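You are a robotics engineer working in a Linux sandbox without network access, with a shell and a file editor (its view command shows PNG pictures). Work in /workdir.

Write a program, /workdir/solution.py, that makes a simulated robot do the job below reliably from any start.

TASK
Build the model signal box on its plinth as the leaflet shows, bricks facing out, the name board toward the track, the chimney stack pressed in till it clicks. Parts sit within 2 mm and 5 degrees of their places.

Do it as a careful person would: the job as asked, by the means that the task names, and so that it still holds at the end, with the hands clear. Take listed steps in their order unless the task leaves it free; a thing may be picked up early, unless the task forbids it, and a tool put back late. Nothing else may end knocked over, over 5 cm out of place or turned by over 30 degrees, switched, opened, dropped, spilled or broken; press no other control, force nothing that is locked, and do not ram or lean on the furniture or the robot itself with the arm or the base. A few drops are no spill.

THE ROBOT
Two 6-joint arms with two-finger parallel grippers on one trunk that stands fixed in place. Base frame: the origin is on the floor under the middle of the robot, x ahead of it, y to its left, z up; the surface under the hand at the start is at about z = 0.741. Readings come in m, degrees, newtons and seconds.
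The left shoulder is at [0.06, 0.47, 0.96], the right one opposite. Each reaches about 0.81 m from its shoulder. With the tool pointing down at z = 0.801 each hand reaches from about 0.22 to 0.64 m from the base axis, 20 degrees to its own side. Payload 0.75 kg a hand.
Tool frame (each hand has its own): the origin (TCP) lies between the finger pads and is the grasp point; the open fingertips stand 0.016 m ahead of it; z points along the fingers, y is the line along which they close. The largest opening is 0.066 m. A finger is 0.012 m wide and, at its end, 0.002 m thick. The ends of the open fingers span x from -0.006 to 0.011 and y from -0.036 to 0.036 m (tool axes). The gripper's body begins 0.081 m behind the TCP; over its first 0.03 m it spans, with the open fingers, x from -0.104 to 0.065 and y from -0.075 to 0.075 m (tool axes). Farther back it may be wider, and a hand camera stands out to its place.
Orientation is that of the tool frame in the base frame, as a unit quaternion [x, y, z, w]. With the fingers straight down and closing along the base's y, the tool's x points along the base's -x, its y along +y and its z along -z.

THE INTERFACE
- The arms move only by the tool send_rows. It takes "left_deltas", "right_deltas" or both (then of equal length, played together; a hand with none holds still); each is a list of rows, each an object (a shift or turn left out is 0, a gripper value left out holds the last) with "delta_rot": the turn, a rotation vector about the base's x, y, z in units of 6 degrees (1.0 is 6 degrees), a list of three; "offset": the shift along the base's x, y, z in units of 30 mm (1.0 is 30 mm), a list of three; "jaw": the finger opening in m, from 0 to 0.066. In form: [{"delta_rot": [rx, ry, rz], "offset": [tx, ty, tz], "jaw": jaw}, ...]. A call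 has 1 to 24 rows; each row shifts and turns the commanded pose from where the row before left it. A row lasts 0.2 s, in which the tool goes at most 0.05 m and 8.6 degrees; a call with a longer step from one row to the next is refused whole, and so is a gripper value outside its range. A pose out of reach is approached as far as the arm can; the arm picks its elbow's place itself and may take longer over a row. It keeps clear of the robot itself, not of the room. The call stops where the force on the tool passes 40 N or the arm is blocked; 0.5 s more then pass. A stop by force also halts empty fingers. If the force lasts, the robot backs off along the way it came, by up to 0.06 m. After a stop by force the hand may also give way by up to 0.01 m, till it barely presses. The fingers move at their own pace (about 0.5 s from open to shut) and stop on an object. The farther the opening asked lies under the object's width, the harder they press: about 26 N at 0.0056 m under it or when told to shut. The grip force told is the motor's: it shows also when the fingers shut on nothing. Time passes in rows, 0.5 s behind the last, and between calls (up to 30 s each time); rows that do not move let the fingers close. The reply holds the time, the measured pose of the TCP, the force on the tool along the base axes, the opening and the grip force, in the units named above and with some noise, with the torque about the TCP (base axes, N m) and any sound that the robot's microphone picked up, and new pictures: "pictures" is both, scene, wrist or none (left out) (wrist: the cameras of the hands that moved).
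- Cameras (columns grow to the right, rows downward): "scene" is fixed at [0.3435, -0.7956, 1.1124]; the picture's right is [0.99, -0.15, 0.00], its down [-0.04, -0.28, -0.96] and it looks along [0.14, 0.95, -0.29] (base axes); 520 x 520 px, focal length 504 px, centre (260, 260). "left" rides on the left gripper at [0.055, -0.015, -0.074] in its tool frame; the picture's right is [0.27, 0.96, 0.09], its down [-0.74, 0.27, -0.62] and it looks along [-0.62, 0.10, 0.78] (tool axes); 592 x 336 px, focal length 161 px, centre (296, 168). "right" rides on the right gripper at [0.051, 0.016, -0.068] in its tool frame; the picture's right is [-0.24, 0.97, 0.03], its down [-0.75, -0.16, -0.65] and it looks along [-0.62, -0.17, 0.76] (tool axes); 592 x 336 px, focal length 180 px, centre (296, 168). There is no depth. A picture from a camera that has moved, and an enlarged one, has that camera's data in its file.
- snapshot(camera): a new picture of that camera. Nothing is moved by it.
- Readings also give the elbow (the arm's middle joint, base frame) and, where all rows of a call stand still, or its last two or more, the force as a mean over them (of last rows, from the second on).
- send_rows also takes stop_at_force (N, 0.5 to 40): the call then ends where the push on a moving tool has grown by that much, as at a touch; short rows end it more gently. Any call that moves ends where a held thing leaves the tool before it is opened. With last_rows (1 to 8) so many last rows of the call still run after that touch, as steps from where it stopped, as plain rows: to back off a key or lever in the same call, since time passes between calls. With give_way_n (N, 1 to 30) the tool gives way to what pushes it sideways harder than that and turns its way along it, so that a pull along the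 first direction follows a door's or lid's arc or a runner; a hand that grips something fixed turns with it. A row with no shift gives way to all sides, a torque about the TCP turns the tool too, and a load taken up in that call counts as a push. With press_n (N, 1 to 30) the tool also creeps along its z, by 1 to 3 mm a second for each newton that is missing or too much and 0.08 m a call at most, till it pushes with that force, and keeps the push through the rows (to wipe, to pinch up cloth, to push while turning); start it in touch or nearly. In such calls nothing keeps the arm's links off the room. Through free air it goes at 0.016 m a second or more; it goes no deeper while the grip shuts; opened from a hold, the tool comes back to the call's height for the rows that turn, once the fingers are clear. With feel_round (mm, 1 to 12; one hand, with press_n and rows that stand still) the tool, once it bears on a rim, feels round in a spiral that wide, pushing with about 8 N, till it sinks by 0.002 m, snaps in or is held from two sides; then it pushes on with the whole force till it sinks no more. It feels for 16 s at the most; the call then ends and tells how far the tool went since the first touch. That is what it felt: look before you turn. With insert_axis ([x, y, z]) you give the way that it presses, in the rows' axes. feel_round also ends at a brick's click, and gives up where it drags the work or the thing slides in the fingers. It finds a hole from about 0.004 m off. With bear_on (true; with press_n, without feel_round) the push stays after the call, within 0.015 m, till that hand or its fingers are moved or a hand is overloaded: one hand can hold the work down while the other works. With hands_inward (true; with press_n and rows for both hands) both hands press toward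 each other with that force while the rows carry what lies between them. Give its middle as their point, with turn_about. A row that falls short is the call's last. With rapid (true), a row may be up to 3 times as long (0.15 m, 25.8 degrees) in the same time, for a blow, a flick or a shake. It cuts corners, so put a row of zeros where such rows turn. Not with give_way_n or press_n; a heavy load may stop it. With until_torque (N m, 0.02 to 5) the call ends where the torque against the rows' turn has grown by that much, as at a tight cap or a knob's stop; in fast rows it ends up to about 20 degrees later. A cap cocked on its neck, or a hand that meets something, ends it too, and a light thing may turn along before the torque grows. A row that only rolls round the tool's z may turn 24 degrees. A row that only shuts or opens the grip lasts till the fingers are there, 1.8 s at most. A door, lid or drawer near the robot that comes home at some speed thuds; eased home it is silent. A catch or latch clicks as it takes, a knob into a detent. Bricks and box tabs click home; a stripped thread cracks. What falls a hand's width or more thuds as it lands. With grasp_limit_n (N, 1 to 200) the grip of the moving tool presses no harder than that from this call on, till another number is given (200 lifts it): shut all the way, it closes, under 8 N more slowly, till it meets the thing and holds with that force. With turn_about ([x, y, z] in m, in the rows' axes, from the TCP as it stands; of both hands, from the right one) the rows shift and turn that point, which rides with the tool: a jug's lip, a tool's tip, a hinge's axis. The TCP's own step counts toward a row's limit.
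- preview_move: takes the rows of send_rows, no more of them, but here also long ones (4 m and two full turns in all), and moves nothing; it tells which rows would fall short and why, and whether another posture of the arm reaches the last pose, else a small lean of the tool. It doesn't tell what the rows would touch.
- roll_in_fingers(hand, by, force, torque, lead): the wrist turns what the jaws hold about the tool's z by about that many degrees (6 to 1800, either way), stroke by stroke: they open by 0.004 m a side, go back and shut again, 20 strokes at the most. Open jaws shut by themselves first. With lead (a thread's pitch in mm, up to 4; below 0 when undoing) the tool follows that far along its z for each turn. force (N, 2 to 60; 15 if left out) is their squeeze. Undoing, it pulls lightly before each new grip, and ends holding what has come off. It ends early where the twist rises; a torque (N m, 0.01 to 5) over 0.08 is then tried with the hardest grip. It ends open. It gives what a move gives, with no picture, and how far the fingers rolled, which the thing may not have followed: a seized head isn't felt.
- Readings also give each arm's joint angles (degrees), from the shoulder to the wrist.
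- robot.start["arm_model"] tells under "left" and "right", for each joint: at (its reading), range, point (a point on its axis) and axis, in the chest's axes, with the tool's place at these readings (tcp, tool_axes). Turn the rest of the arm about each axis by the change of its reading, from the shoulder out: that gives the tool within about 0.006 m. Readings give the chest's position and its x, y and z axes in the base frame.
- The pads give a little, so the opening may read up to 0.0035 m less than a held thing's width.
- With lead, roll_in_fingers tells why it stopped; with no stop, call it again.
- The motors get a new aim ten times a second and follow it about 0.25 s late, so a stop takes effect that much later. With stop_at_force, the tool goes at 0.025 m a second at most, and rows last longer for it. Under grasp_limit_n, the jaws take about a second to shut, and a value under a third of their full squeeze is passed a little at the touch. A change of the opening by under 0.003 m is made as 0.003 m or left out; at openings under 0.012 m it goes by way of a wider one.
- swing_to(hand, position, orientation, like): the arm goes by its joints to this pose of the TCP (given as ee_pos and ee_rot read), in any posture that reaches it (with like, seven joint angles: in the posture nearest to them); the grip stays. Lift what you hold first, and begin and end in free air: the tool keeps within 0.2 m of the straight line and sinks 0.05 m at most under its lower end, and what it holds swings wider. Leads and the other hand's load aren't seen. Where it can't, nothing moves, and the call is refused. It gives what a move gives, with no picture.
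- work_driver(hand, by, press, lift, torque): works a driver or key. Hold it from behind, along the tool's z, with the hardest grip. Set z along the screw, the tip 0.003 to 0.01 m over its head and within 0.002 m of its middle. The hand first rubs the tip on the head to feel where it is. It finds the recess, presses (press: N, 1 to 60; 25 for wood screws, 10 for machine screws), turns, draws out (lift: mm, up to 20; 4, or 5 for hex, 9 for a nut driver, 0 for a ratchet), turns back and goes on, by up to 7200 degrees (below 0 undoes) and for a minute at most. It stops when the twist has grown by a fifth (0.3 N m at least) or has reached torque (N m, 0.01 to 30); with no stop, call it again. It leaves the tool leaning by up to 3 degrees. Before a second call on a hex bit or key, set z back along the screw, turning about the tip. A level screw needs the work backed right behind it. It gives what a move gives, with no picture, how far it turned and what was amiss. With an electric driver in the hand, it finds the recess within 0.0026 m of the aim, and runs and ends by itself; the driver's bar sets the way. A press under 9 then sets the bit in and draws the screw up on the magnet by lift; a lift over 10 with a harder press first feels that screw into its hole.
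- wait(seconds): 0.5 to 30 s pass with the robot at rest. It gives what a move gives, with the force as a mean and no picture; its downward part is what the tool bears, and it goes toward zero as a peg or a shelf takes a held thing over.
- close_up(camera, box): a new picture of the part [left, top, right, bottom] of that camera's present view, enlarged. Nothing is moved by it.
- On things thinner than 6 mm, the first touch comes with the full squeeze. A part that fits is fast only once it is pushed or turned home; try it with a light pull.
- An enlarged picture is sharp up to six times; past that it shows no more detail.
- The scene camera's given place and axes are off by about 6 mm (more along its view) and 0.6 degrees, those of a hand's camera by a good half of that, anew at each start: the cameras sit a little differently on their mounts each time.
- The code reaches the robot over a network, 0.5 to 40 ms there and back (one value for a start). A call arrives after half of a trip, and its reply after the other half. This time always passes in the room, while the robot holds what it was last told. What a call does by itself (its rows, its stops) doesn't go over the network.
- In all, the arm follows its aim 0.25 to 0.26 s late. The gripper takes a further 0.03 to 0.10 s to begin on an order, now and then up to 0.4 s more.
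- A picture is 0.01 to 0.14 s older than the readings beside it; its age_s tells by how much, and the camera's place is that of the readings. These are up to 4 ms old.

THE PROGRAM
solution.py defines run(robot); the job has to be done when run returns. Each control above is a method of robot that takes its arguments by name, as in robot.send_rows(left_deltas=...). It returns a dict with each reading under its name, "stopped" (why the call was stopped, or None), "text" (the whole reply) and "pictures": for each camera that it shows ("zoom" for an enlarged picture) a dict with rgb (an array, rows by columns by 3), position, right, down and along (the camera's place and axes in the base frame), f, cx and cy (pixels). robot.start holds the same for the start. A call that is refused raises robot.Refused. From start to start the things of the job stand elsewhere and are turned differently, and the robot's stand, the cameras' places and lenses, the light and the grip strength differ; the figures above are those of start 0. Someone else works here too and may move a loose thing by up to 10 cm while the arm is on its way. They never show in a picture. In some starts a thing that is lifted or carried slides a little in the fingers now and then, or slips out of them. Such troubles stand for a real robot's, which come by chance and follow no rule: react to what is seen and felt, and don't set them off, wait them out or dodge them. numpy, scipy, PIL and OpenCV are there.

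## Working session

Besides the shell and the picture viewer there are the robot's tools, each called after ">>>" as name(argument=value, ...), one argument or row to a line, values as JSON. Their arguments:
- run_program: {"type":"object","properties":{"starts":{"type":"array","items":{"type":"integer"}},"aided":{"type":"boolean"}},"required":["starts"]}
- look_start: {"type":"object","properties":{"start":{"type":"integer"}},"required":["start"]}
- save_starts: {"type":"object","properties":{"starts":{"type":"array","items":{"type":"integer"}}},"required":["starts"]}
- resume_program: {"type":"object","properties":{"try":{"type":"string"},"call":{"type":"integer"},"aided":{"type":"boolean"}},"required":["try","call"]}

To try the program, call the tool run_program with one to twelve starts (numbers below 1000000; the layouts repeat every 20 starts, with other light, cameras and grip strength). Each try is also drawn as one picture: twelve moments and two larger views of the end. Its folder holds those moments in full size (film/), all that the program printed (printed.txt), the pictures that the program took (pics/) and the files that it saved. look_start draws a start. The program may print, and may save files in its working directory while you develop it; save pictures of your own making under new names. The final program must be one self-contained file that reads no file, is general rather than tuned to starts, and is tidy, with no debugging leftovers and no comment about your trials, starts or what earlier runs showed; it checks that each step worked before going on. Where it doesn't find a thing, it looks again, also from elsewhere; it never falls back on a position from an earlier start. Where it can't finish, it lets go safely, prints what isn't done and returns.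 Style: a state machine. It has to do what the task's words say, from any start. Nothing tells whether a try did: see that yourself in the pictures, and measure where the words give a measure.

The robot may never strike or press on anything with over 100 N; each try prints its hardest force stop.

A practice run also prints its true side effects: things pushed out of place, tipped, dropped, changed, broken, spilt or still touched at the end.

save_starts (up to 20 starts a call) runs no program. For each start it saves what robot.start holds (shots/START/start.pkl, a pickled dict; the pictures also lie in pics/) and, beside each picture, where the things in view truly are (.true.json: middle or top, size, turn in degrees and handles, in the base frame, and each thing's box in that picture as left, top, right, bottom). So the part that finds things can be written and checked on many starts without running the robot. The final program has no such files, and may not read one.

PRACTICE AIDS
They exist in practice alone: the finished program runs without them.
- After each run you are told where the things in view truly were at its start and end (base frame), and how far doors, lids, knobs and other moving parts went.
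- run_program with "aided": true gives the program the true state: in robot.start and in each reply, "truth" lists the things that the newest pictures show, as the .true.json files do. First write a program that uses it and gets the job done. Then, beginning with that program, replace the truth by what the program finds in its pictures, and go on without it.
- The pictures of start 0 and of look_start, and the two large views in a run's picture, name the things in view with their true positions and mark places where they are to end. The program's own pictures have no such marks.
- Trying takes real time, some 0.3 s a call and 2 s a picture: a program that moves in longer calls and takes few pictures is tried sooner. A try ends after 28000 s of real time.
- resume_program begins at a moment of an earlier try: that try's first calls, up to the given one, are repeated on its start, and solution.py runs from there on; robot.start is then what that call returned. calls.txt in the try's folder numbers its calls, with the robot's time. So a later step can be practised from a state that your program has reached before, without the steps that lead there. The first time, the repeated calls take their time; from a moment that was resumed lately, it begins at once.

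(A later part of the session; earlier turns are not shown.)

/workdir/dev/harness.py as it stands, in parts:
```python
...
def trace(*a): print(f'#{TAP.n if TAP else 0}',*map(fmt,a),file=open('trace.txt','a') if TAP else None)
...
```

```bash
cd /workdir && cat > dev/brief.py <<'E'
import sys,re
for l in open(f'/workdir/runs/{sys.argv[1]}/trace.txt'):
    w=l.split()
    if not l.startswith('#'): continue
    n=int(w[0][1:])
    if len(sys.argv)>2 and not int(sys.argv[2])<=n<=int(sys.argv[3]): continue
    if len(sys.argv)>4 and not re.search(sys.argv[4],l): continue
    l=re.sub(r'\[[^\]]*\]',lambda m:re.sub(r'-?\d+\.\d+',lambda x:f'{float(x[0])+0:.1f}'.replace('-0.0','0').replace('0.0','0') if abs(float(x[0]))<1 else f'{float(x[0]):.1f}',m[0]),' '.join(w))
    print(l[:200])
E
python dev/brief.py 015_start19 138 500 'SEEN|FAIL|====|TRUTH|slid|grip vs' | cut -c1-130
```

```text
#138 TRUTH flue wall [-0.6 0.2 -0.2] 0
#138 ===== two-window wall left 0.63 (1, -1) lean 7.50 [0.8 0 28.4]
#152 grip vs plan [0.6 0 -1.2 0.2 -0.7 0]
#157 slid 0.75 [0.1 0 -0.1] reg 0.96 [0.4 0.2 -0.4] 0.76 [0 0 0.1]
#157 SEEN [-0.1 1.0 55.7 6.1 1.9 -0.2] low [-0.1 1.0] depths [-9.6 -9.9 -12.4 -12.7] Fz 3.40
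#165 slid 0.80 [-0.1 0 0] reg 0.94 [0.3 0.3 -0.7] 0.76 [0 0.1 0]
#165 SEEN [-0.9 0.6 40.1 5.9 3.1 -0.3] low [-1.0 0.4] depths [6.9 6.6 2.4 2.1] Fz 2.00
#168 slid 0.81 [-0.1 -0.1 0] reg 0.93 [0.5 0.3 -0.8] 0.76 [0.1 0.2 -0.1]
#168 SEEN [-0.2 -0.2 35.8 0.2 -0.6 0] low [-0.2 -0.2] depths [8.4 8.4 9.2 9.2] Fz 1.60
#171 slid 0.81 [-0.1 0 0] reg 0.92 [0.5 0.2 -0.7] 0.76 [0 0.1 -0.1]
#171 SEEN [-0.2 -0.1 27.1 -0.2 -0.3 0] low [-0.2 -0.1] depths [17.2 17.2 17.7 17.8] Fz 1.90
#174 slid 0.82 [-0.1 0 0] reg 0.93 [0.5 0.2 -0.7] 0.77 [0 0 0]
#174 SEEN [-0.4 -0.2 17.4 -0.1 0.2 0] low [-0.4 -0.2] depths [27.4 27.4 27.1 27.1] Fz 4.40
#177 slid 0.82 [-0.1 0 0] reg 0.93 [0.7 0.2 -0.6] 0.77 [0 0.1 0]
#177 SEEN [-0.4 -0.2 14.5 -0.1 0.2 0] low [-0.4 -0.2] depths [30.3 30.3 29.9 29.9] Fz 3.80
#182 TRUTH two-window wall [-0.6 -1.4 -0.2] 0
#182 ===== one-window wall left 2.22 (-1, 1) lean 7.50 [0.8 0 33.1]
#196 grip vs plan [0.3 0.1 -0.8 0.3 -0.2 0.1]
#202 slid 0.73 [-0.1 -0.1 0] reg 0.81 [0.2 0.2 -0.8] 0.75 [0.1 0.2 0]
#202 SEEN [2.6 -1.6 59.9 -6.3 -6.5 -1.7] low [2.8 -1.2] depths [-13.5 -13.8 -16.8 -17.1] Fz 5.00
#212 slid 0.72 [-1.6 0.9 -0.4] reg 0.79 [0.5 0.4 -0.7] 0.76 [0.2 0.4 -0.2]
#212 SEEN [0 0 41.3 -7.0 -6.4 -0.3] low [0.1 0] depths [5.1 4.7 1.9 1.5] Fz -5.10
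#216 slid 0.79 [0.7 -0.7 0.1] reg 0.88 [0.4 0.3 -0.7] 0.76 [0 0.1 -0.1]
#216 SEEN [-0.5 0.6 36.6 0.2 -0.2 -0.4] low [-0.5 0.7] depths [8.1 8.1 8.0 8.0] Fz -2.50
#219 slid 0.78 [0 0.1 0] reg 0.84 [0.2 0.4 -0.7] 0.76 [0 0.1 -0.1]
#219 SEEN [0 0.1 26.6 0.1 -0.2 0.2] low [0 0.1] depths [18.0 18.1 17.9 17.9] Fz 2.10
#222 slid 0.77 [-0.1 -0.1 0] reg 0.86 [0.3 0.5 -0.7] 0.76 [0.1 0.1 0]
#222 SEEN [0.2 0.1 13.8 0.2 -0.5 -0.1] low [0.2 0.1] depths [30.9 31.0 30.7 30.7] Fz 3.50
#227 TRUTH one-window wall [1.8 -0.1 -0.2] 0
#227 ===== door wall left 0.96 (1, -1) lean 0.00 [0 0 33.0]
#241 grip vs plan [-0.8 0.4 -0.6 1.3 -1.8 0.3]
#246 slid 0.73 [-0.7 0.2 -0.3] reg 0.89 [0.2 -0.1 -0.5] 0.72 [0 -0.3 0.3]
#246 SEEN [-1.9 1.4 60.7 6.7 8.8 -1.0] low [-2.1 1.3] depths [-13.8 -14.1 -18.1 -18.4] Fz 4.60
#254 slid 0.77 [-0.2 0 0] reg 0.86 [0.2 0 -0.3] 0.73 [0 0 0]
#254 SEEN [-0.1 0.3 42.5 5.9 5.5 -1.5] low [-0.3 0.1] depths [3.6 3.3 0.8 0.5] Fz -2.20
#257 slid 0.74 [-0.1 0.1 0.1] reg 0.84 [0.1 0.1 -0.2] 0.75 [0 0.3 -0.1]
#257 SEEN [0 -0.7 38.5 -0.4 0.4 -0.2] low [-0.1 -0.7] depths [6.2 6.2 6.0 6.0] Fz -0.80
#260 slid 0.74 [0 0 0] reg 0.84 [0 0.2 -0.3] 0.75 [0 0.2 0]
#260 SEEN [-0.5 -0.1 30.6 -0.1 0.1 -0.3] low [-0.5 -0.1] depths [14.1 14.1 14.0 14.0] Fz 5.20
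#263 slid 0.74 [0 0.1 0] reg 0.84 [0.2 0.2 -0.4] 0.74 [0.1 0.2 0]
#263 SEEN [-0.4 -0.2 23.6 -0.1 0 0.1] low [-0.4 -0.2] depths [21.0 21.0 21.0 21.0] Fz 5.40
#266 slid 0.76 [-0.2 0 0] reg 0.84 [0.2 0.3 -0.1] 0.75 [0 0.1 0]
#266 SEEN [-0.2 -0.1 15.1 0.2 -0.2 -0.2] low [-0.3 -0.1] depths [29.4 29.4 29.5 29.5] Fz 4.50
#271 TRUTH door wall [-0.9 0.9 -0.2] 0
#271 ===== floor left 1.63 (1, -1) lean 15.00 [1.6 0 1.6]
#286 grip vs plan [0 0.1 -0.5 -0.1 -0.1 0]
#291 slid 0.73 [0.2 0.2 0] reg 0.97 [1.0 -0.2 -0.5] 0.75 [0.1 0.3 -0.1]
#291 SEEN [-2.3 4.3 19.8 4.8 1.9 0.3] low [-2.3 4.6] depths [-11.8 -14.2 -14.3 -16.7] Fz 4.00
#300 slid 0.80 [0 0.1 0.1] reg 0.95 [1.1 0 -0.7] 0.75 [-0.1 -0.1 0.1]
#300 SEEN [0.3 1.4 1.6 3.6 0.5 0.2] low [0.3 1.6] depths [5.2 3.4 4.5 2.7] Fz 4.50
#303 slid 0.80 [0 0 0] reg 0.96 [1.3 0 -1.0] 0.75 [-0.1 -0.1 0.1]
#303 SEEN [0.3 0.3 -0.3 0 -0.2 -0.5] low [0.2 0] depths [5.7 5.7 6.0 6.0] Fz 1.90
#308 TRUTH floor [0.2 -0.4 0.6] 0
#308 ===== stairs right 0.64 (1, -1) lean 7.50 [-2.6 0 14.5]
#325 grip vs plan [-0.7 0.8 -0.3 0.1 -0.1 -0.2]
#331 slid 0.74 [-2.7 1.1 0] reg 0.90 [-0.6 -0.4 0.5] 0.76 [-0.5 -1.6 0.8]
#331 SEEN [2.9 -1.4 15.4 8.2 3.1 -1.5] low [2.6 -1.8] depths [-7.6 -9.7 -10.0 -12.1] Fz 3.40
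#344 slid 0.77 [-4.4 2.7 0.5] reg 0.89 [-0.6 -0.5 0.5] 0.74 [-0.5 -1.8 1.0]
#344 SEEN [-0.9 -0.1 12.5 8.6 5.2 -0.3] low [-1.1 0.1] depths [-3.9 -6.1 -7.7 -9.9] Fz 15.80
#344 ENTER FAILED
#348 slid 0.73 [0.1 0.1 0.1] reg 0.86 [-0.1 -0.5 -0.6] 0.74 [-0.8 -2.7 1.6]
#348 SEEN [-0.1 2.7 15.5 4.9 2.6 -0.1] low [-0.2 2.7] depths [-8.4 -9.6 -10.3 -11.6] Fz 4.00
#361 slid 0.77 [-3.9 2.2 0.4] reg 0.90 [-0.3 -0.5 -0.3] 0.73 [-0.6 -2.1 1.2]
#361 SEEN [0.5 2.5 9.1 8.2 4.0 -1.8] low [0 2.0] depths [-1.0 -3.1 -4.0 -6.1] Fz 10.80
#361 ENTER FAILED
#365 slid 0.64 [-0.6 -0.3 0] reg 0.91 [-0.9 -0.5 -1.3] 0.67 [-0.7 -2.4 1.4]
#365 SEEN [0.8 1.9 16.0 7.8 2.8 0.1] low [0.4 2.1] depths [-8.4 -10.4 -10.4 -12.5] Fz 3.90
#378 slid 0.50 [-0.2 0.3 0.3] reg 0.57 [-1.0 -2.7 -0.4] 0.56 [-0.7 -0.3 0.8]
#378 SEEN [0.8 0.2 7.2 7.2 3.8 0.2] low [-0.4 0.6] depths [0.7 -1.2 -2.0 -3.9] Fz 8.40
#378 ENTER FAILED
#382 slid 0.47 [0.1 -3.8 -0.5] reg 0.55 [-3.3 -2.7 -3.7] 0.50 [0.1 0.5 -0.2]
#382 SEEN [0.7 3.8 19.7 9.3 3.1 2.2] low [-2.3 5.2] depths [-11.9 -14.4 -13.9 -16.4] Fz 3.30
#410 slid 0.44 [-0.8 -2.0 1.0] reg 0.45 [-1.1 -2.8 -2.9] 0.48 [0.4 -1.1 -0.4]
#410 SEEN [2.2 8.4 16.4 8.4 3.8 4.9] low [-5.5 11.5] depths [-8.5 -11.0 -10.7 -13.2] Fz 2.50
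#410 ENTER FAILED
```

```bash
cd /workdir && python dev/brief.py 015_start13 88 500 'SEEN|FAIL|====|TRUTH|grip vs|REPLY' | cut -c1-110 | grep -v 'depths \[[1-3][0-9]\.'; ls runs/015_start19/v03[2-4]*
```

```text
#93 ===== flue wall left 0.40 (-1, 1) lean 7.50 [-0.8 0 29.3]
#108 grip vs plan [3.9 0 -1.8 0.3 1.7 -0.2]
#114 SEEN [1.3 -0.8 60.6 -6.6 -1.6 -0.3] low [1.3 -0.7] depths [-13.6 -14.0 -15.9 -16.3] Fz 4.10
#122 SEEN [0.6 -0.4 42.4 -6.3 -2.2 -0.2] low [0.6 -0.3] depths [5.1 4.7 1.8 1.4] Fz 2.10
#125 SEEN [-0.1 -0.1 38.9 -0.1 -0.4 -0.3] low [0 0.1] depths [7.0 7.0 6.5 6.5] Fz 0.50
#139 TRUTH flue wall [-0.4 -0.6 1.0] 0
#139 ===== two-window wall left 0.36 (1, -1) lean 7.50 [0.8 0 29.3]
#153 grip vs plan [-0.7 -0.6 -1.5 -0.5 3.7 -0.6]
#158 SEEN [3.4 2.6 57.0 6.3 0.2 -1.2] low [3.4 1.7] depths [-10.9 -11.3 -11.3 -11.6] Fz 4.10
#168 SEEN [4.4 1.9 45.7 5.5 0.2 0.1] low [4.4 2.0] depths [0.2 -0.1 0 -0.3] Fz 5.10
#168 ENTER FAILED
#172 SEEN [1.1 2.5 61.5 6.1 2.4 -0.8] low [1.1 2.0] depths [-13.8 -14.2 -17.4 -17.7] Fz 4.20
#182 SEEN [0.8 3.2 45.7 6.5 0.1 -0.4] low [0.8 2.9] depths [0.2 -0.1 0.1 -0.3] Fz 11.90
#182 ENTER FAILED
#186 SEEN [-0.6 3.0 59.4 6.2 2.8 -0.3] low [-0.7 2.9] depths [-11.5 -11.9 -15.6 -15.9] Fz 3.40
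#193 SEEN [-0.6 0.3 41.3 5.4 1.3 -0.2] low [-0.6 0.2] depths [5.5 5.2 3.6 3.3] Fz 4.10
#196 SEEN [-0.6 -0.1 37.4 0.2 0.4 0.1] low [-0.6 0] depths [8.6 8.6 8.0 8.0] Fz 1.20
#210 TRUTH two-window wall [-0.7 0 1.0] 0
#210 ===== one-window wall left 1.62 (-1, 1) lean 0.00 [0 0 29.2]
#225 grip vs plan [1.5 -0.3 0.2 -0.1 -1.1 0.1]
#231 SEEN [0.9 -2.0 57.9 -6.0 -6.4 -1.8] low [1.0 -1.6] depths [-10.4 -10.7 -13.7 -14.0] Fz 3.80
#240 SEEN [-0.1 -0.2 43.1 -6.6 -6.1 -1.4] low [0 0.1] depths [4.3 4.0 1.2 0.8] Fz -3.20
#244 SEEN [-0.4 -0.2 39.0 0.1 0 -0.3] low [-0.4 -0.1] depths [6.7 6.7 6.7 6.7] Fz 0.00
#258 TRUTH one-window wall [1.5 -1.0 1.0] 0
#258 ===== door wall left 1.17 (-1, -1) lean 7.50 [-0.8 0 29.3]
#273 grip vs plan [1.7 -0.8 -2.9 -2.0 0.2 0.2]
#278 SEEN [2.5 1.4 58.0 5.7 -6.4 1.2] low [2.6 1.1] depths [-10.5 -10.8 -13.8 -14.1] Fz 4.20
#288 SEEN [0.5 0.2 42.9 5.5 -8.9 0.1] low [0.7 0.3] depths [5.2 4.8 0.7 0.3] Fz 1.60
#288 ENTER FAILED
#292 SEEN [0.7 2.1 60.1 6.2 -5.5 1.2] low [0.8 1.9] depths [-12.8 -13.1 -15.6 -16.0] Fz 4.10
#302 SEEN [-0.6 2.2 48.0 6.6 -5.3 1.3] low [-0.5 2.0] depths [-0.8 -1.1 -3.5 -3.9] Fz 8.50
#302 ENTER FAILED
#306 SEEN [0.1 3.5 61.7 6.5 -5.5 1.5] low [0.2 3.2] depths [-14.4 -14.8 -17.2 -17.6] Fz 3.80
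#316 SEEN [-0.4 3.4 48.1 7.0 -5.3 0.8] low [-0.3 3.3] depths [-0.8 -1.2 -3.5 -3.9] Fz 8.20
#316 ENTER FAILED
#320 SEEN [-0.1 4.5 59.8 6.4 -5.6 1.7] low [0.1 4.2] depths [-12.5 -12.8 -15.4 -15.7] Fz 4.30
#330 SEEN [-0.7 0.3 43.1 5.9 -6.2 0.8] low [-0.4 0.2] depths [4.3 4.0 1.2 0.9] Fz -2.20
#334 SEEN [-2.4 -0.2 36.6 0.1 -0.8 -0.9] low [-1.7 0.1] depths [9.3 9.3 8.9 8.9] Fz 1.90
#359 REPLY stopped in row 11 (left hand): the force on the tool passed its limit at 40 N (the readings are fro
runs/015_start19/v0325_held.jpg
runs/015_start19/v0331_held.jpg
runs/015_start19/v0344_held.jpg
runs/015_start19/v0348_held.jpg
```

View /workdir/runs/015_start19/v0344_held.jpg

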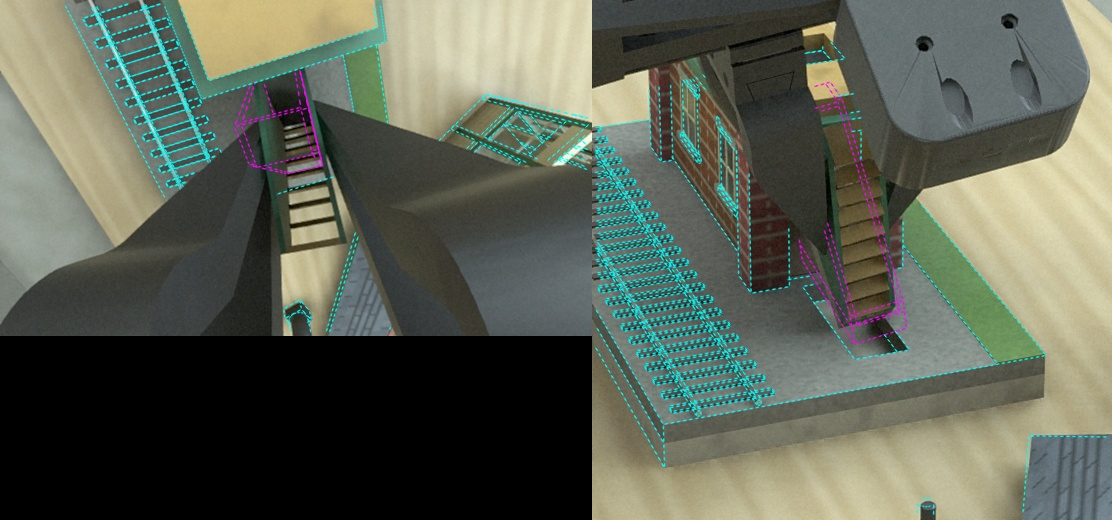

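```bash
cd /workdir && python dev/brief.py 015_start19 308 344 | cut -c1-140; cd runs/015_start19; python -c "
import cv2,glob,numpy as np
a=[cv2.imread(f) for f in sorted(glob.glob('v03[1-3]*jpg'))];print([i.shape for i in a])
top=np.hstack([a[1],a[2]]);b=a[3];b=np.pad(b,((0,0),(0,top.shape[1]-b.shape[1]),(0,0)))
cv2.imwrite('/tmp/a.png',cv2.resize(np.vstack([top,b]),None,fx=.85,fy=.85,interpolation=cv2.INTER_AREA))"
```

```text
#308 TRUTH floor [0.2 -0.4 0.6] 0
#308 ===== stairs right 0.64 (1, -1) lean 7.50 [-2.6 0 14.5]
#314 refine stairs 0.92 64.65 [0.3 -0.5 0.4 0.1 0.3 0.2]
#316 lower 28 [-1.1 -0.9 -2.7 -0.1 -0.1 0] lag [0 0 0 0.1 0.3 -0.1]
#317 refine stairs 0.84 136.03 [-0.1 -0.1 0.5 -0.1 0 -0.3]
#319 lower 16 [0.4 0.4 -1.2 0 -0.2 0] lag [0 0 0 0.2 0.5 -0.2]
#320 lower 6 [-0.4 -0.7 -0.5 0.1 0.2 -0.2] lag [0 0 0 0.1 0.4 -0.2]
#321 lower 0 [0.8 0.2 0 0.2 -0.1 -0.1] lag [0 0 0 0.1 0.4 -0.2]
#322 closed 13.90 14.86 23.70
#324 lifted 13.90
#325 measure 0.79 72.31 [0.2 0.5 0.1 0.1 0.1 -0.3] doubt 0.18
#325 grip vs plan [-0.7 0.8 -0.3 0.1 -0.1 -0.2]
#328 go [-1.2 8.2 36.1 7.7 4.7 -0.5] low [-1.3 8.2] depths [-27.8 -29.8 -31.3 -33.3] err [0.5 6.3 8.2] Fz 12.00
#329 go [-0.7 0 14.9 6.6 3.6 -0.5] low [-0.9 0] depths [-7.2 -8.9 -9.9 -11.6] err [1.0 -1.9 -5.0] Fz 3.40
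#331 slid 0.74 [-2.7 1.1 0] reg 0.90 [-0.6 -0.4 0.5] 0.76 [-0.5 -1.6 0.8]
#331 measure 0.42 153.19 [-0.4 0 0.1 -1.1 -0.9 0.7] doubt 0.14
#331 SEEN [2.9 -1.4 15.4 8.2 3.1 -1.5] low [2.6 -1.8] depths [-7.6 -9.7 -10.0 -12.1] Fz 3.40
#332 go [-0.2 -0.8 12.4 6.5 3.5 -0.1] low [-0.3 -0.7] depths [-4.7 -6.4 -7.3 -9.0] err [1.5 -2.7 -3.5] Fz 2.30
#333 go [-1.6 1.6 13.2 6.9 4.0 -0.1] low [-1.7 1.7] depths [-5.2 -7.0 -8.2 -10.0] err [0 -0.4 -0.3] Fz -4.30
#334 go [-1.7 1.6 12.7 7.0 4.0 0] low [-1.8 1.7] depths [-4.7 -6.5 -7.7 -9.5] err [0 -0.4 1.2] Fz 7.90
#335 go [-2.0 1.8 12.8 7.0 4.0 -0.1] low [-2.1 1.9] depths [-4.8 -6.6 -7.8 -9.6] err [-0.3 -0.1 2.8] Fz 11.90
#336 go [-4.4 3.5 12.6 7.5 4.7 -0.1] low [-4.5 3.7] depths [-4.4 -6.3 -7.8 -9.8] err [-2.7 1.6 11.0] Fz 22.80
#338 go [-5.2 4.0 12.6 7.8 5.2 0] low [-5.3 4.2] depths [-4.1 -6.1 -7.9 -9.9] err [-5.3 4.0 12.4] Fz 16.50
#340 go [-5.5 4.2 12.6 8.1 5.4 -0.1] low [-5.6 4.4] depths [-4.0 -6.1 -8.0 -10.1] err [-6.8 5.5 12.4] Fz 16.60
#342 go [-5.8 3.9 12.4 8.3 5.6 -0.3] low [-6.0 4.0] depths [-3.7 -5.8 -7.9 -10.0] err [-8.3 6.3 12.2] Fz 15.80
#344 slid 0.77 [-4.4 2.7 0.5] reg 0.89 [-0.6 -0.5 0.5] 0.74 [-0.5 -1.8 1.0]
#344 measure 0.41 148.29 [-0.2 -1.2 -0.3 -0.1 -0.2 -0.5] doubt 0.14
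#344 SEEN [-0.9 -0.1 12.5 8.6 5.2 -0.3] low [-1.1 0.1] depths [-3.9 -6.1 -7.7 -9.9] Fz 15.80
#344 ENTER FAILED
[(336, 592, 3), (336, 1184, 3), (336, 592, 3), (520, 1112, 3)]
```

View /tmp/a.png

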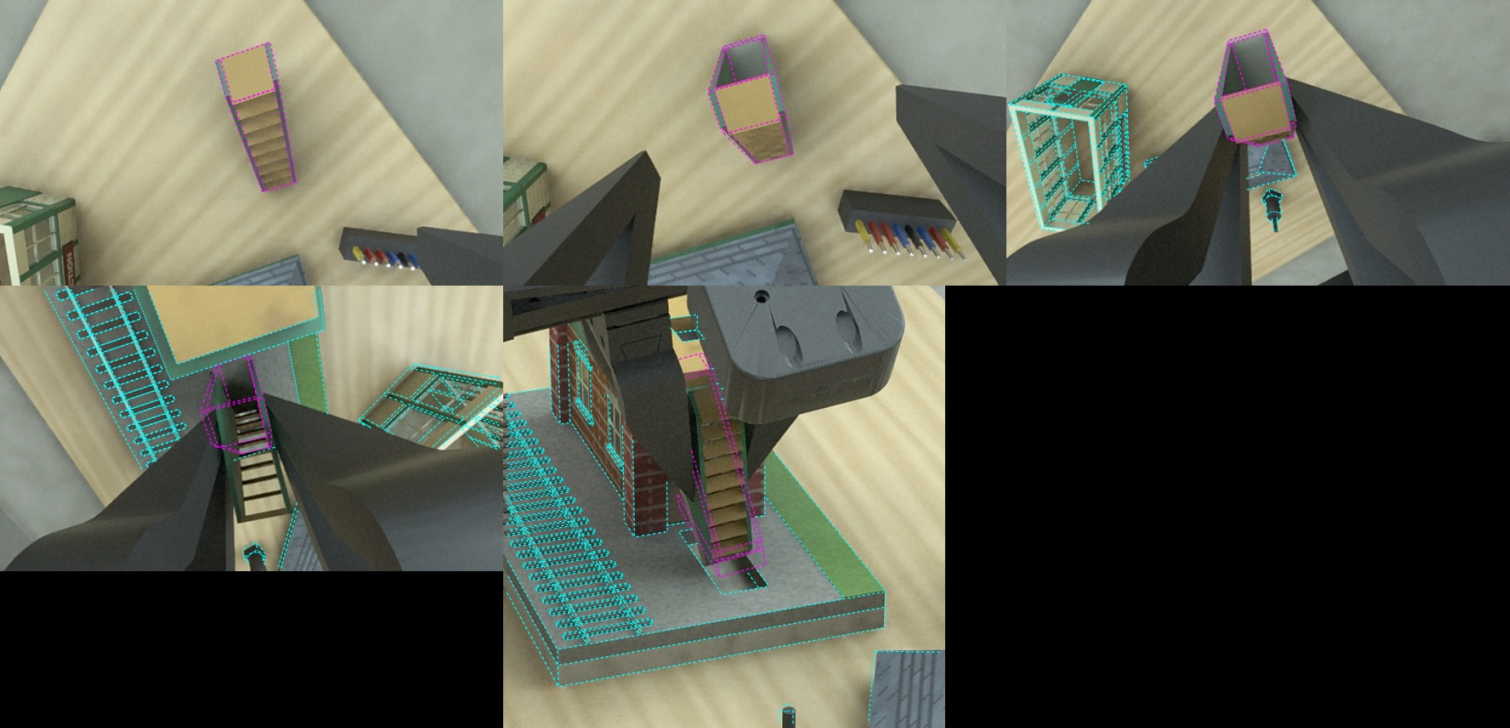

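```bash
cd /workdir && python dev/brief.py 015_start13 154 182 | sed 's/depths/d/' | cut -c1-125; python dev/brief.py 015_start13 330 350 | sed 's/depths/d/' | cut -c1-125
```

```text
#155 go [-0.8 0.9 67.1 5.9 1.9 -0.8] low [-0.9 0.4] d [-19.8 -20.1 -22.6 -23.0] err [0.4 -0.5 -0.3] Fz 4.30
#156 go [-1.0 0.9 59.0 5.9 1.9 -0.7] low [-1.1 0.4] d [-11.8 -12.1 -14.6 -14.9] err [0.2 -0.6 -0.3] Fz 4.10
#158 slid 0.86 [0.2 -0.8 0.1] reg 0.96 [0.1 0 -0.4] 0.81 [0.1 0.4 -0.1]
#158 measure 0.72 161.63 [-3.5 0.6 2.2 -0.3 -1.7 0.4] doubt 0.25
#158 SEEN [3.4 2.6 57.0 6.3 0.2 -1.2] low [3.4 1.7] d [-10.9 -11.3 -11.3 -11.6] Fz 4.10
#159 go [-3.3 1.4 53.7 5.6 2.2 -0.7] low [-3.4 1.0] d [-6.2 -6.5 -9.5 -9.8] err [-2.1 0 -1.6] Fz 0.10
#160 go [-1.9 1.7 52.2 6.0 2.3 -0.1] low [-1.9 1.7] d [-4.6 -5.0 -8.0 -8.3] err [-0.6 0.2 -0.7] Fz 3.80
#161 go [-1.8 1.6 51.0 6.0 2.1 -0.1] low [-1.9 1.7] d [-3.5 -3.9 -6.7 -7.0] err [-0.6 0.2 0.1] Fz 2.40
#162 go [-1.1 1.9 50.1 6.2 2.0 -0.3] low [-1.1 1.8] d [-2.8 -3.1 -5.7 -6.0] err [0.2 0.5 0.7] Fz 4.00
#163 go [-0.4 2.5 46.9 6.3 1.9 -0.8] low [-0.4 2.1] d [0.4 0 -2.4 -2.8] err [0.9 1.1 4.4] Fz 6.60
#164 go [0 2.3 46.8 6.2 1.8 -0.5] low [-0.1 2.0] d [0.4 0.1 -2.2 -2.6] err [-0.1 2.1 5.8] Fz 8.50
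#165 go [1.4 2.7 46.5 6.3 1.5 0] low [1.4 2.8] d [0.5 0.1 -1.7 -2.0] err [0.2 3.6 5.4] Fz 8.40
#166 go [2.2 2.5 46.5 6.1 1.6 0.3] low [2.1 2.8] d [0.5 0.2 -1.9 -2.2] err [-0.3 4.6 5.5] Fz 5.10
#168 slid 0.86 [0.4 0.1 0] reg 0.96 [0 0.1 -0.3] 0.80 [0 0.6 -0.1]
#168 measure 0.79 162.53 [-1.8 0.1 1.1 0.9 -1.5 0] doubt 0.17
#168 SEEN [4.4 1.9 45.7 5.5 0.2 0.1] low [4.4 2.0] d [0.2 -0.1 0 -0.3] Fz 5.10
#168 ENTER FAILED
#169 go [-0.3 2.2 69.5 6.0 1.7 -0.1] low [-0.3 2.2] d [-22.4 -22.7 -24.9 -25.2] err [1.0 0.7 2.1] Fz -6.40
#170 go [0.1 2.8 60.6 6.2 1.9 -0.7] low [0 2.3] d [-13.4 -13.7 -16.2 -16.6] err [1.3 1.3 1.3] Fz 4.20
#172 slid 0.85 [-0.6 0.1 0] reg 0.96 [0 0.1 -0.2] 0.81 [0 0.1 -0.1]
#172 measure 0.77 159.97 [-0.9 -0.4 -0.6 -0.1 0.6 0.1] doubt 0.19
#172 SEEN [1.1 2.5 61.5 6.1 2.4 -0.8] low [1.1 2.0] d [-13.8 -14.2 -17.4 -17.7] Fz 4.20
#173 go [-1.7 1.2 55.9 5.8 2.2 -0.3] low [-1.7 1.1] d [-8.4 -8.8 -11.7 -12.0] err [-0.4 -0.2 0.6] Fz -3.00
#174 go [-3.0 0.2 51.9 5.6 2.7 -0.4] low [-3.1 -0.1] d [-4.1 -4.4 -8.1 -8.4] err [-1.8 -1.3 -0.9] Fz 3.40
#175 go [-0.9 1.7 52.0 6.0 2.1 -0.2] low [-0.9 1.6] d [-4.6 -5.0 -7.7 -8.1] err [0.3 0.2 1.2] Fz -3.60
#176 go [0.6 2.0 50.6 6.0 1.7 -0.2] low [0.6 1.9] d [-3.5 -3.8 -6.0 -6.3] err [1.8 0.6 1.2] Fz 3.20
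#177 go [0.6 2.9 46.9 6.3 1.6 -0.9] low [0.6 2.3] d [0.2 -0.2 -2.2 -2.6] err [1.9 1.5 4.4] Fz 11.40
#178 go [0.6 3.1 46.4 6.7 1.4 -0.9] low [0.5 2.5] d [0.6 0.2 -1.6 -1.9] err [0.5 2.8 5.3] Fz 9.10
#179 go [1.2 3.4 46.4 6.3 1.6 -0.5] low [1.2 3.1] d [0.7 0.3 -1.7 -2.1] err [0 4.3 5.4] Fz 10.00
#180 go [1.6 3.4 46.3 6.5 1.6 -0.3] low [1.6 3.2] d [0.7 0.4 -1.6 -2.0] err [-0.8 5.5 5.3] Fz 11.90
#182 slid 0.85 [0.8 0.2 0] reg 0.97 [-0.2 0.1 -0.4] 0.80 [0 0.3 -0.1]
#182 measure 0.78 162.79 [0.9 0.3 0.5 0.1 -1.5 0] doubt 0.17
#182 SEEN [0.8 3.2 45.7 6.5 0.1 -0.4] low [0.8 2.9] d [0.2 -0.1 0.1 -0.3] Fz 11.90
#182 ENTER FAILED
#330 slid 0.70 [0.4 0.3 0] reg 0.82 [0.3 -0.1 -1.6] 0.69 [-0.3 -0.8 0.5]
#330 measure 0.90 88.80 [0 0 -0.7 -0.5 -0.1 0.3] doubt 0.11
#330 SEEN [-0.7 0.3 43.1 5.9 -6.2 0.8] low [-0.4 0.2] d [4.3 4.0 1.2 0.9] Fz -2.20
#332 go [-0.4 0.1 37.4 -0.2 -0.6 0.1] low [-0.1 0.1] d [8.4 8.4 8.2 8.2] err [-0.4 0.1 -1.7] Fz 1.90
#334 slid 0.58 [2.2 -0.2 0] reg 0.66 [-0.8 0.4 -4.2] 0.61 [-0.1 0.2 0.1]
#334 measure 0.82 81.97 [-1.6 -0.1 -1.6 0.5 0.7 0.8] doubt 0.12
#334 SEEN [-2.4 -0.2 36.6 0.1 -0.8 -0.9] low [-1.7 0.1] d [9.3 9.3 8.9 8.9] Fz 1.90
#335 go [-2.2 -0.3 32.2 0 -0.7 0] low [-1.5 -0.2] d [13.7 13.7 13.4 13.4] err [-2.2 -0.3 -0.4] Fz 4.20
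#337 slid 0.50 [3.0 -0.6 0] reg 0.54 [0.1 -0.7 -2.7] 0.55 [-0.6 -0.7 -0.6]
#337 measure 0.81 74.21 [0.4 0 0.1 0.1 0.1 -0.1] doubt 0.19
#337 SEEN [-4.7 1.4 33.3 0.3 -0.6 0.1] low [-2.7 1.5] d [12.6 12.5 12.3 12.2] Fz 4.20
#338 go [-1.1 -1.1 27.5 -0.1 -2.0 2.2] low [1.0 -1.4] d [18.6 18.6 17.6 17.6] err [-1.1 -1.1 -1.8] Fz 3.30
#340 slid 0.41 [0 1.3 -0.9] reg 0.41 [1.6 -1.0 -3.5] 0.46 [0 0.1 -0.2]
#340 measure 0.86 58.54 [2.1 -0.6 -1.0 -0.1 -0.2 -0.1] doubt 0.26
#340 SEEN [-0.5 -0.8 26.9 -0.1 -1.7 3.5] low [4.9 -1.0] d [19.1 19.1 18.4 18.4] Fz 3.30
#341 go [-0.2 -0.5 25.1 -0.9 -3.9 5.2] low [5.2 -1.0] d [21.5 21.5 19.7 19.7] err [-0.2 -0.5 2.2] Fz 17.20
#343 slid 0.83 [-0.4 0 0] reg 1.00 [2.9 -0.9 -3.1] 0.00 [0 0 0]
#343 measure 0.82 59.95 [1.7 -0.5 -0.5 1.4 -1.0 0.6] doubt 0.23
#343 SEEN [-0.1 0.3 24.4 0.3 -2.6 4.4] low [10.7 1.0] d [21.9 21.9 20.8 20.8] Fz 17.20
#346 go [0.3 1.2 21.4 0.7 -7.2 19.0] low [11.4 0.7] d [25.9 25.9 22.6 22.6] err [0.3 1.2 1.1] Fz 25.40
#348 slid 0.00 [0 0 0] reg 0.00 [2.9 -0.9 -3.1] 0.00 [0 0 0]
#348 measure 0.43 33.13 [-1.3 -0.9 -0.6 -0.3 -0.3 -0.5] doubt 1.20
#348 SEEN [-0.1 0.4 18.9 0.4 -7.0 19.5] low [14.2 1.8] d [28.1 28.1 25.4 25.4] Fz 25.40
```

```bash
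cd /workdir && wc -l src/*.py dev/*.py && ls
```

```text
    19 src/00_head.py
   243 src/10_geometry.py
   191 src/20_kit.py
   284 src/30_vision.py
   217 src/40_arm.py
   193 src/50_site.py
   202 src/60_plan.py
   145 src/70_rig.py
   175 src/80_hands.py
    55 dev/base0.py
     9 dev/brief.py
    43 dev/collect1.py
    33 dev/collect2.py
    17 dev/common.py
     4 dev/dat.py
    27 dev/e1.py
    34 dev/e2.py
    22 dev/e3.py
    17 dev/f2.py
     4 dev/f3.py
    24 dev/f4.py
     7 dev/f5.py
    14 dev/f6.py
    15 dev/fric.py
    14 dev/grip.py
    61 dev/harness.py
     6 dev/lib.py
     7 dev/pic.py
    14 dev/plot.py
    12 dev/t1.py
    20 dev/t10.py
    21 dev/t11.py
     3 dev/t12.py
    12 dev/t13.py
    30 dev/t2.py
    60 dev/t3.py
    13 dev/t4.py
    41 dev/t5.py
    11 dev/t6.py
    62 dev/t7.py
    27 dev/t8.py
    41 dev/t9.py
    17 dev/truth.py
    91 dev/v0.py
  2557 total
dev
mont.py
pics
runs
shots
solution.py
src
start0
tab.py
```

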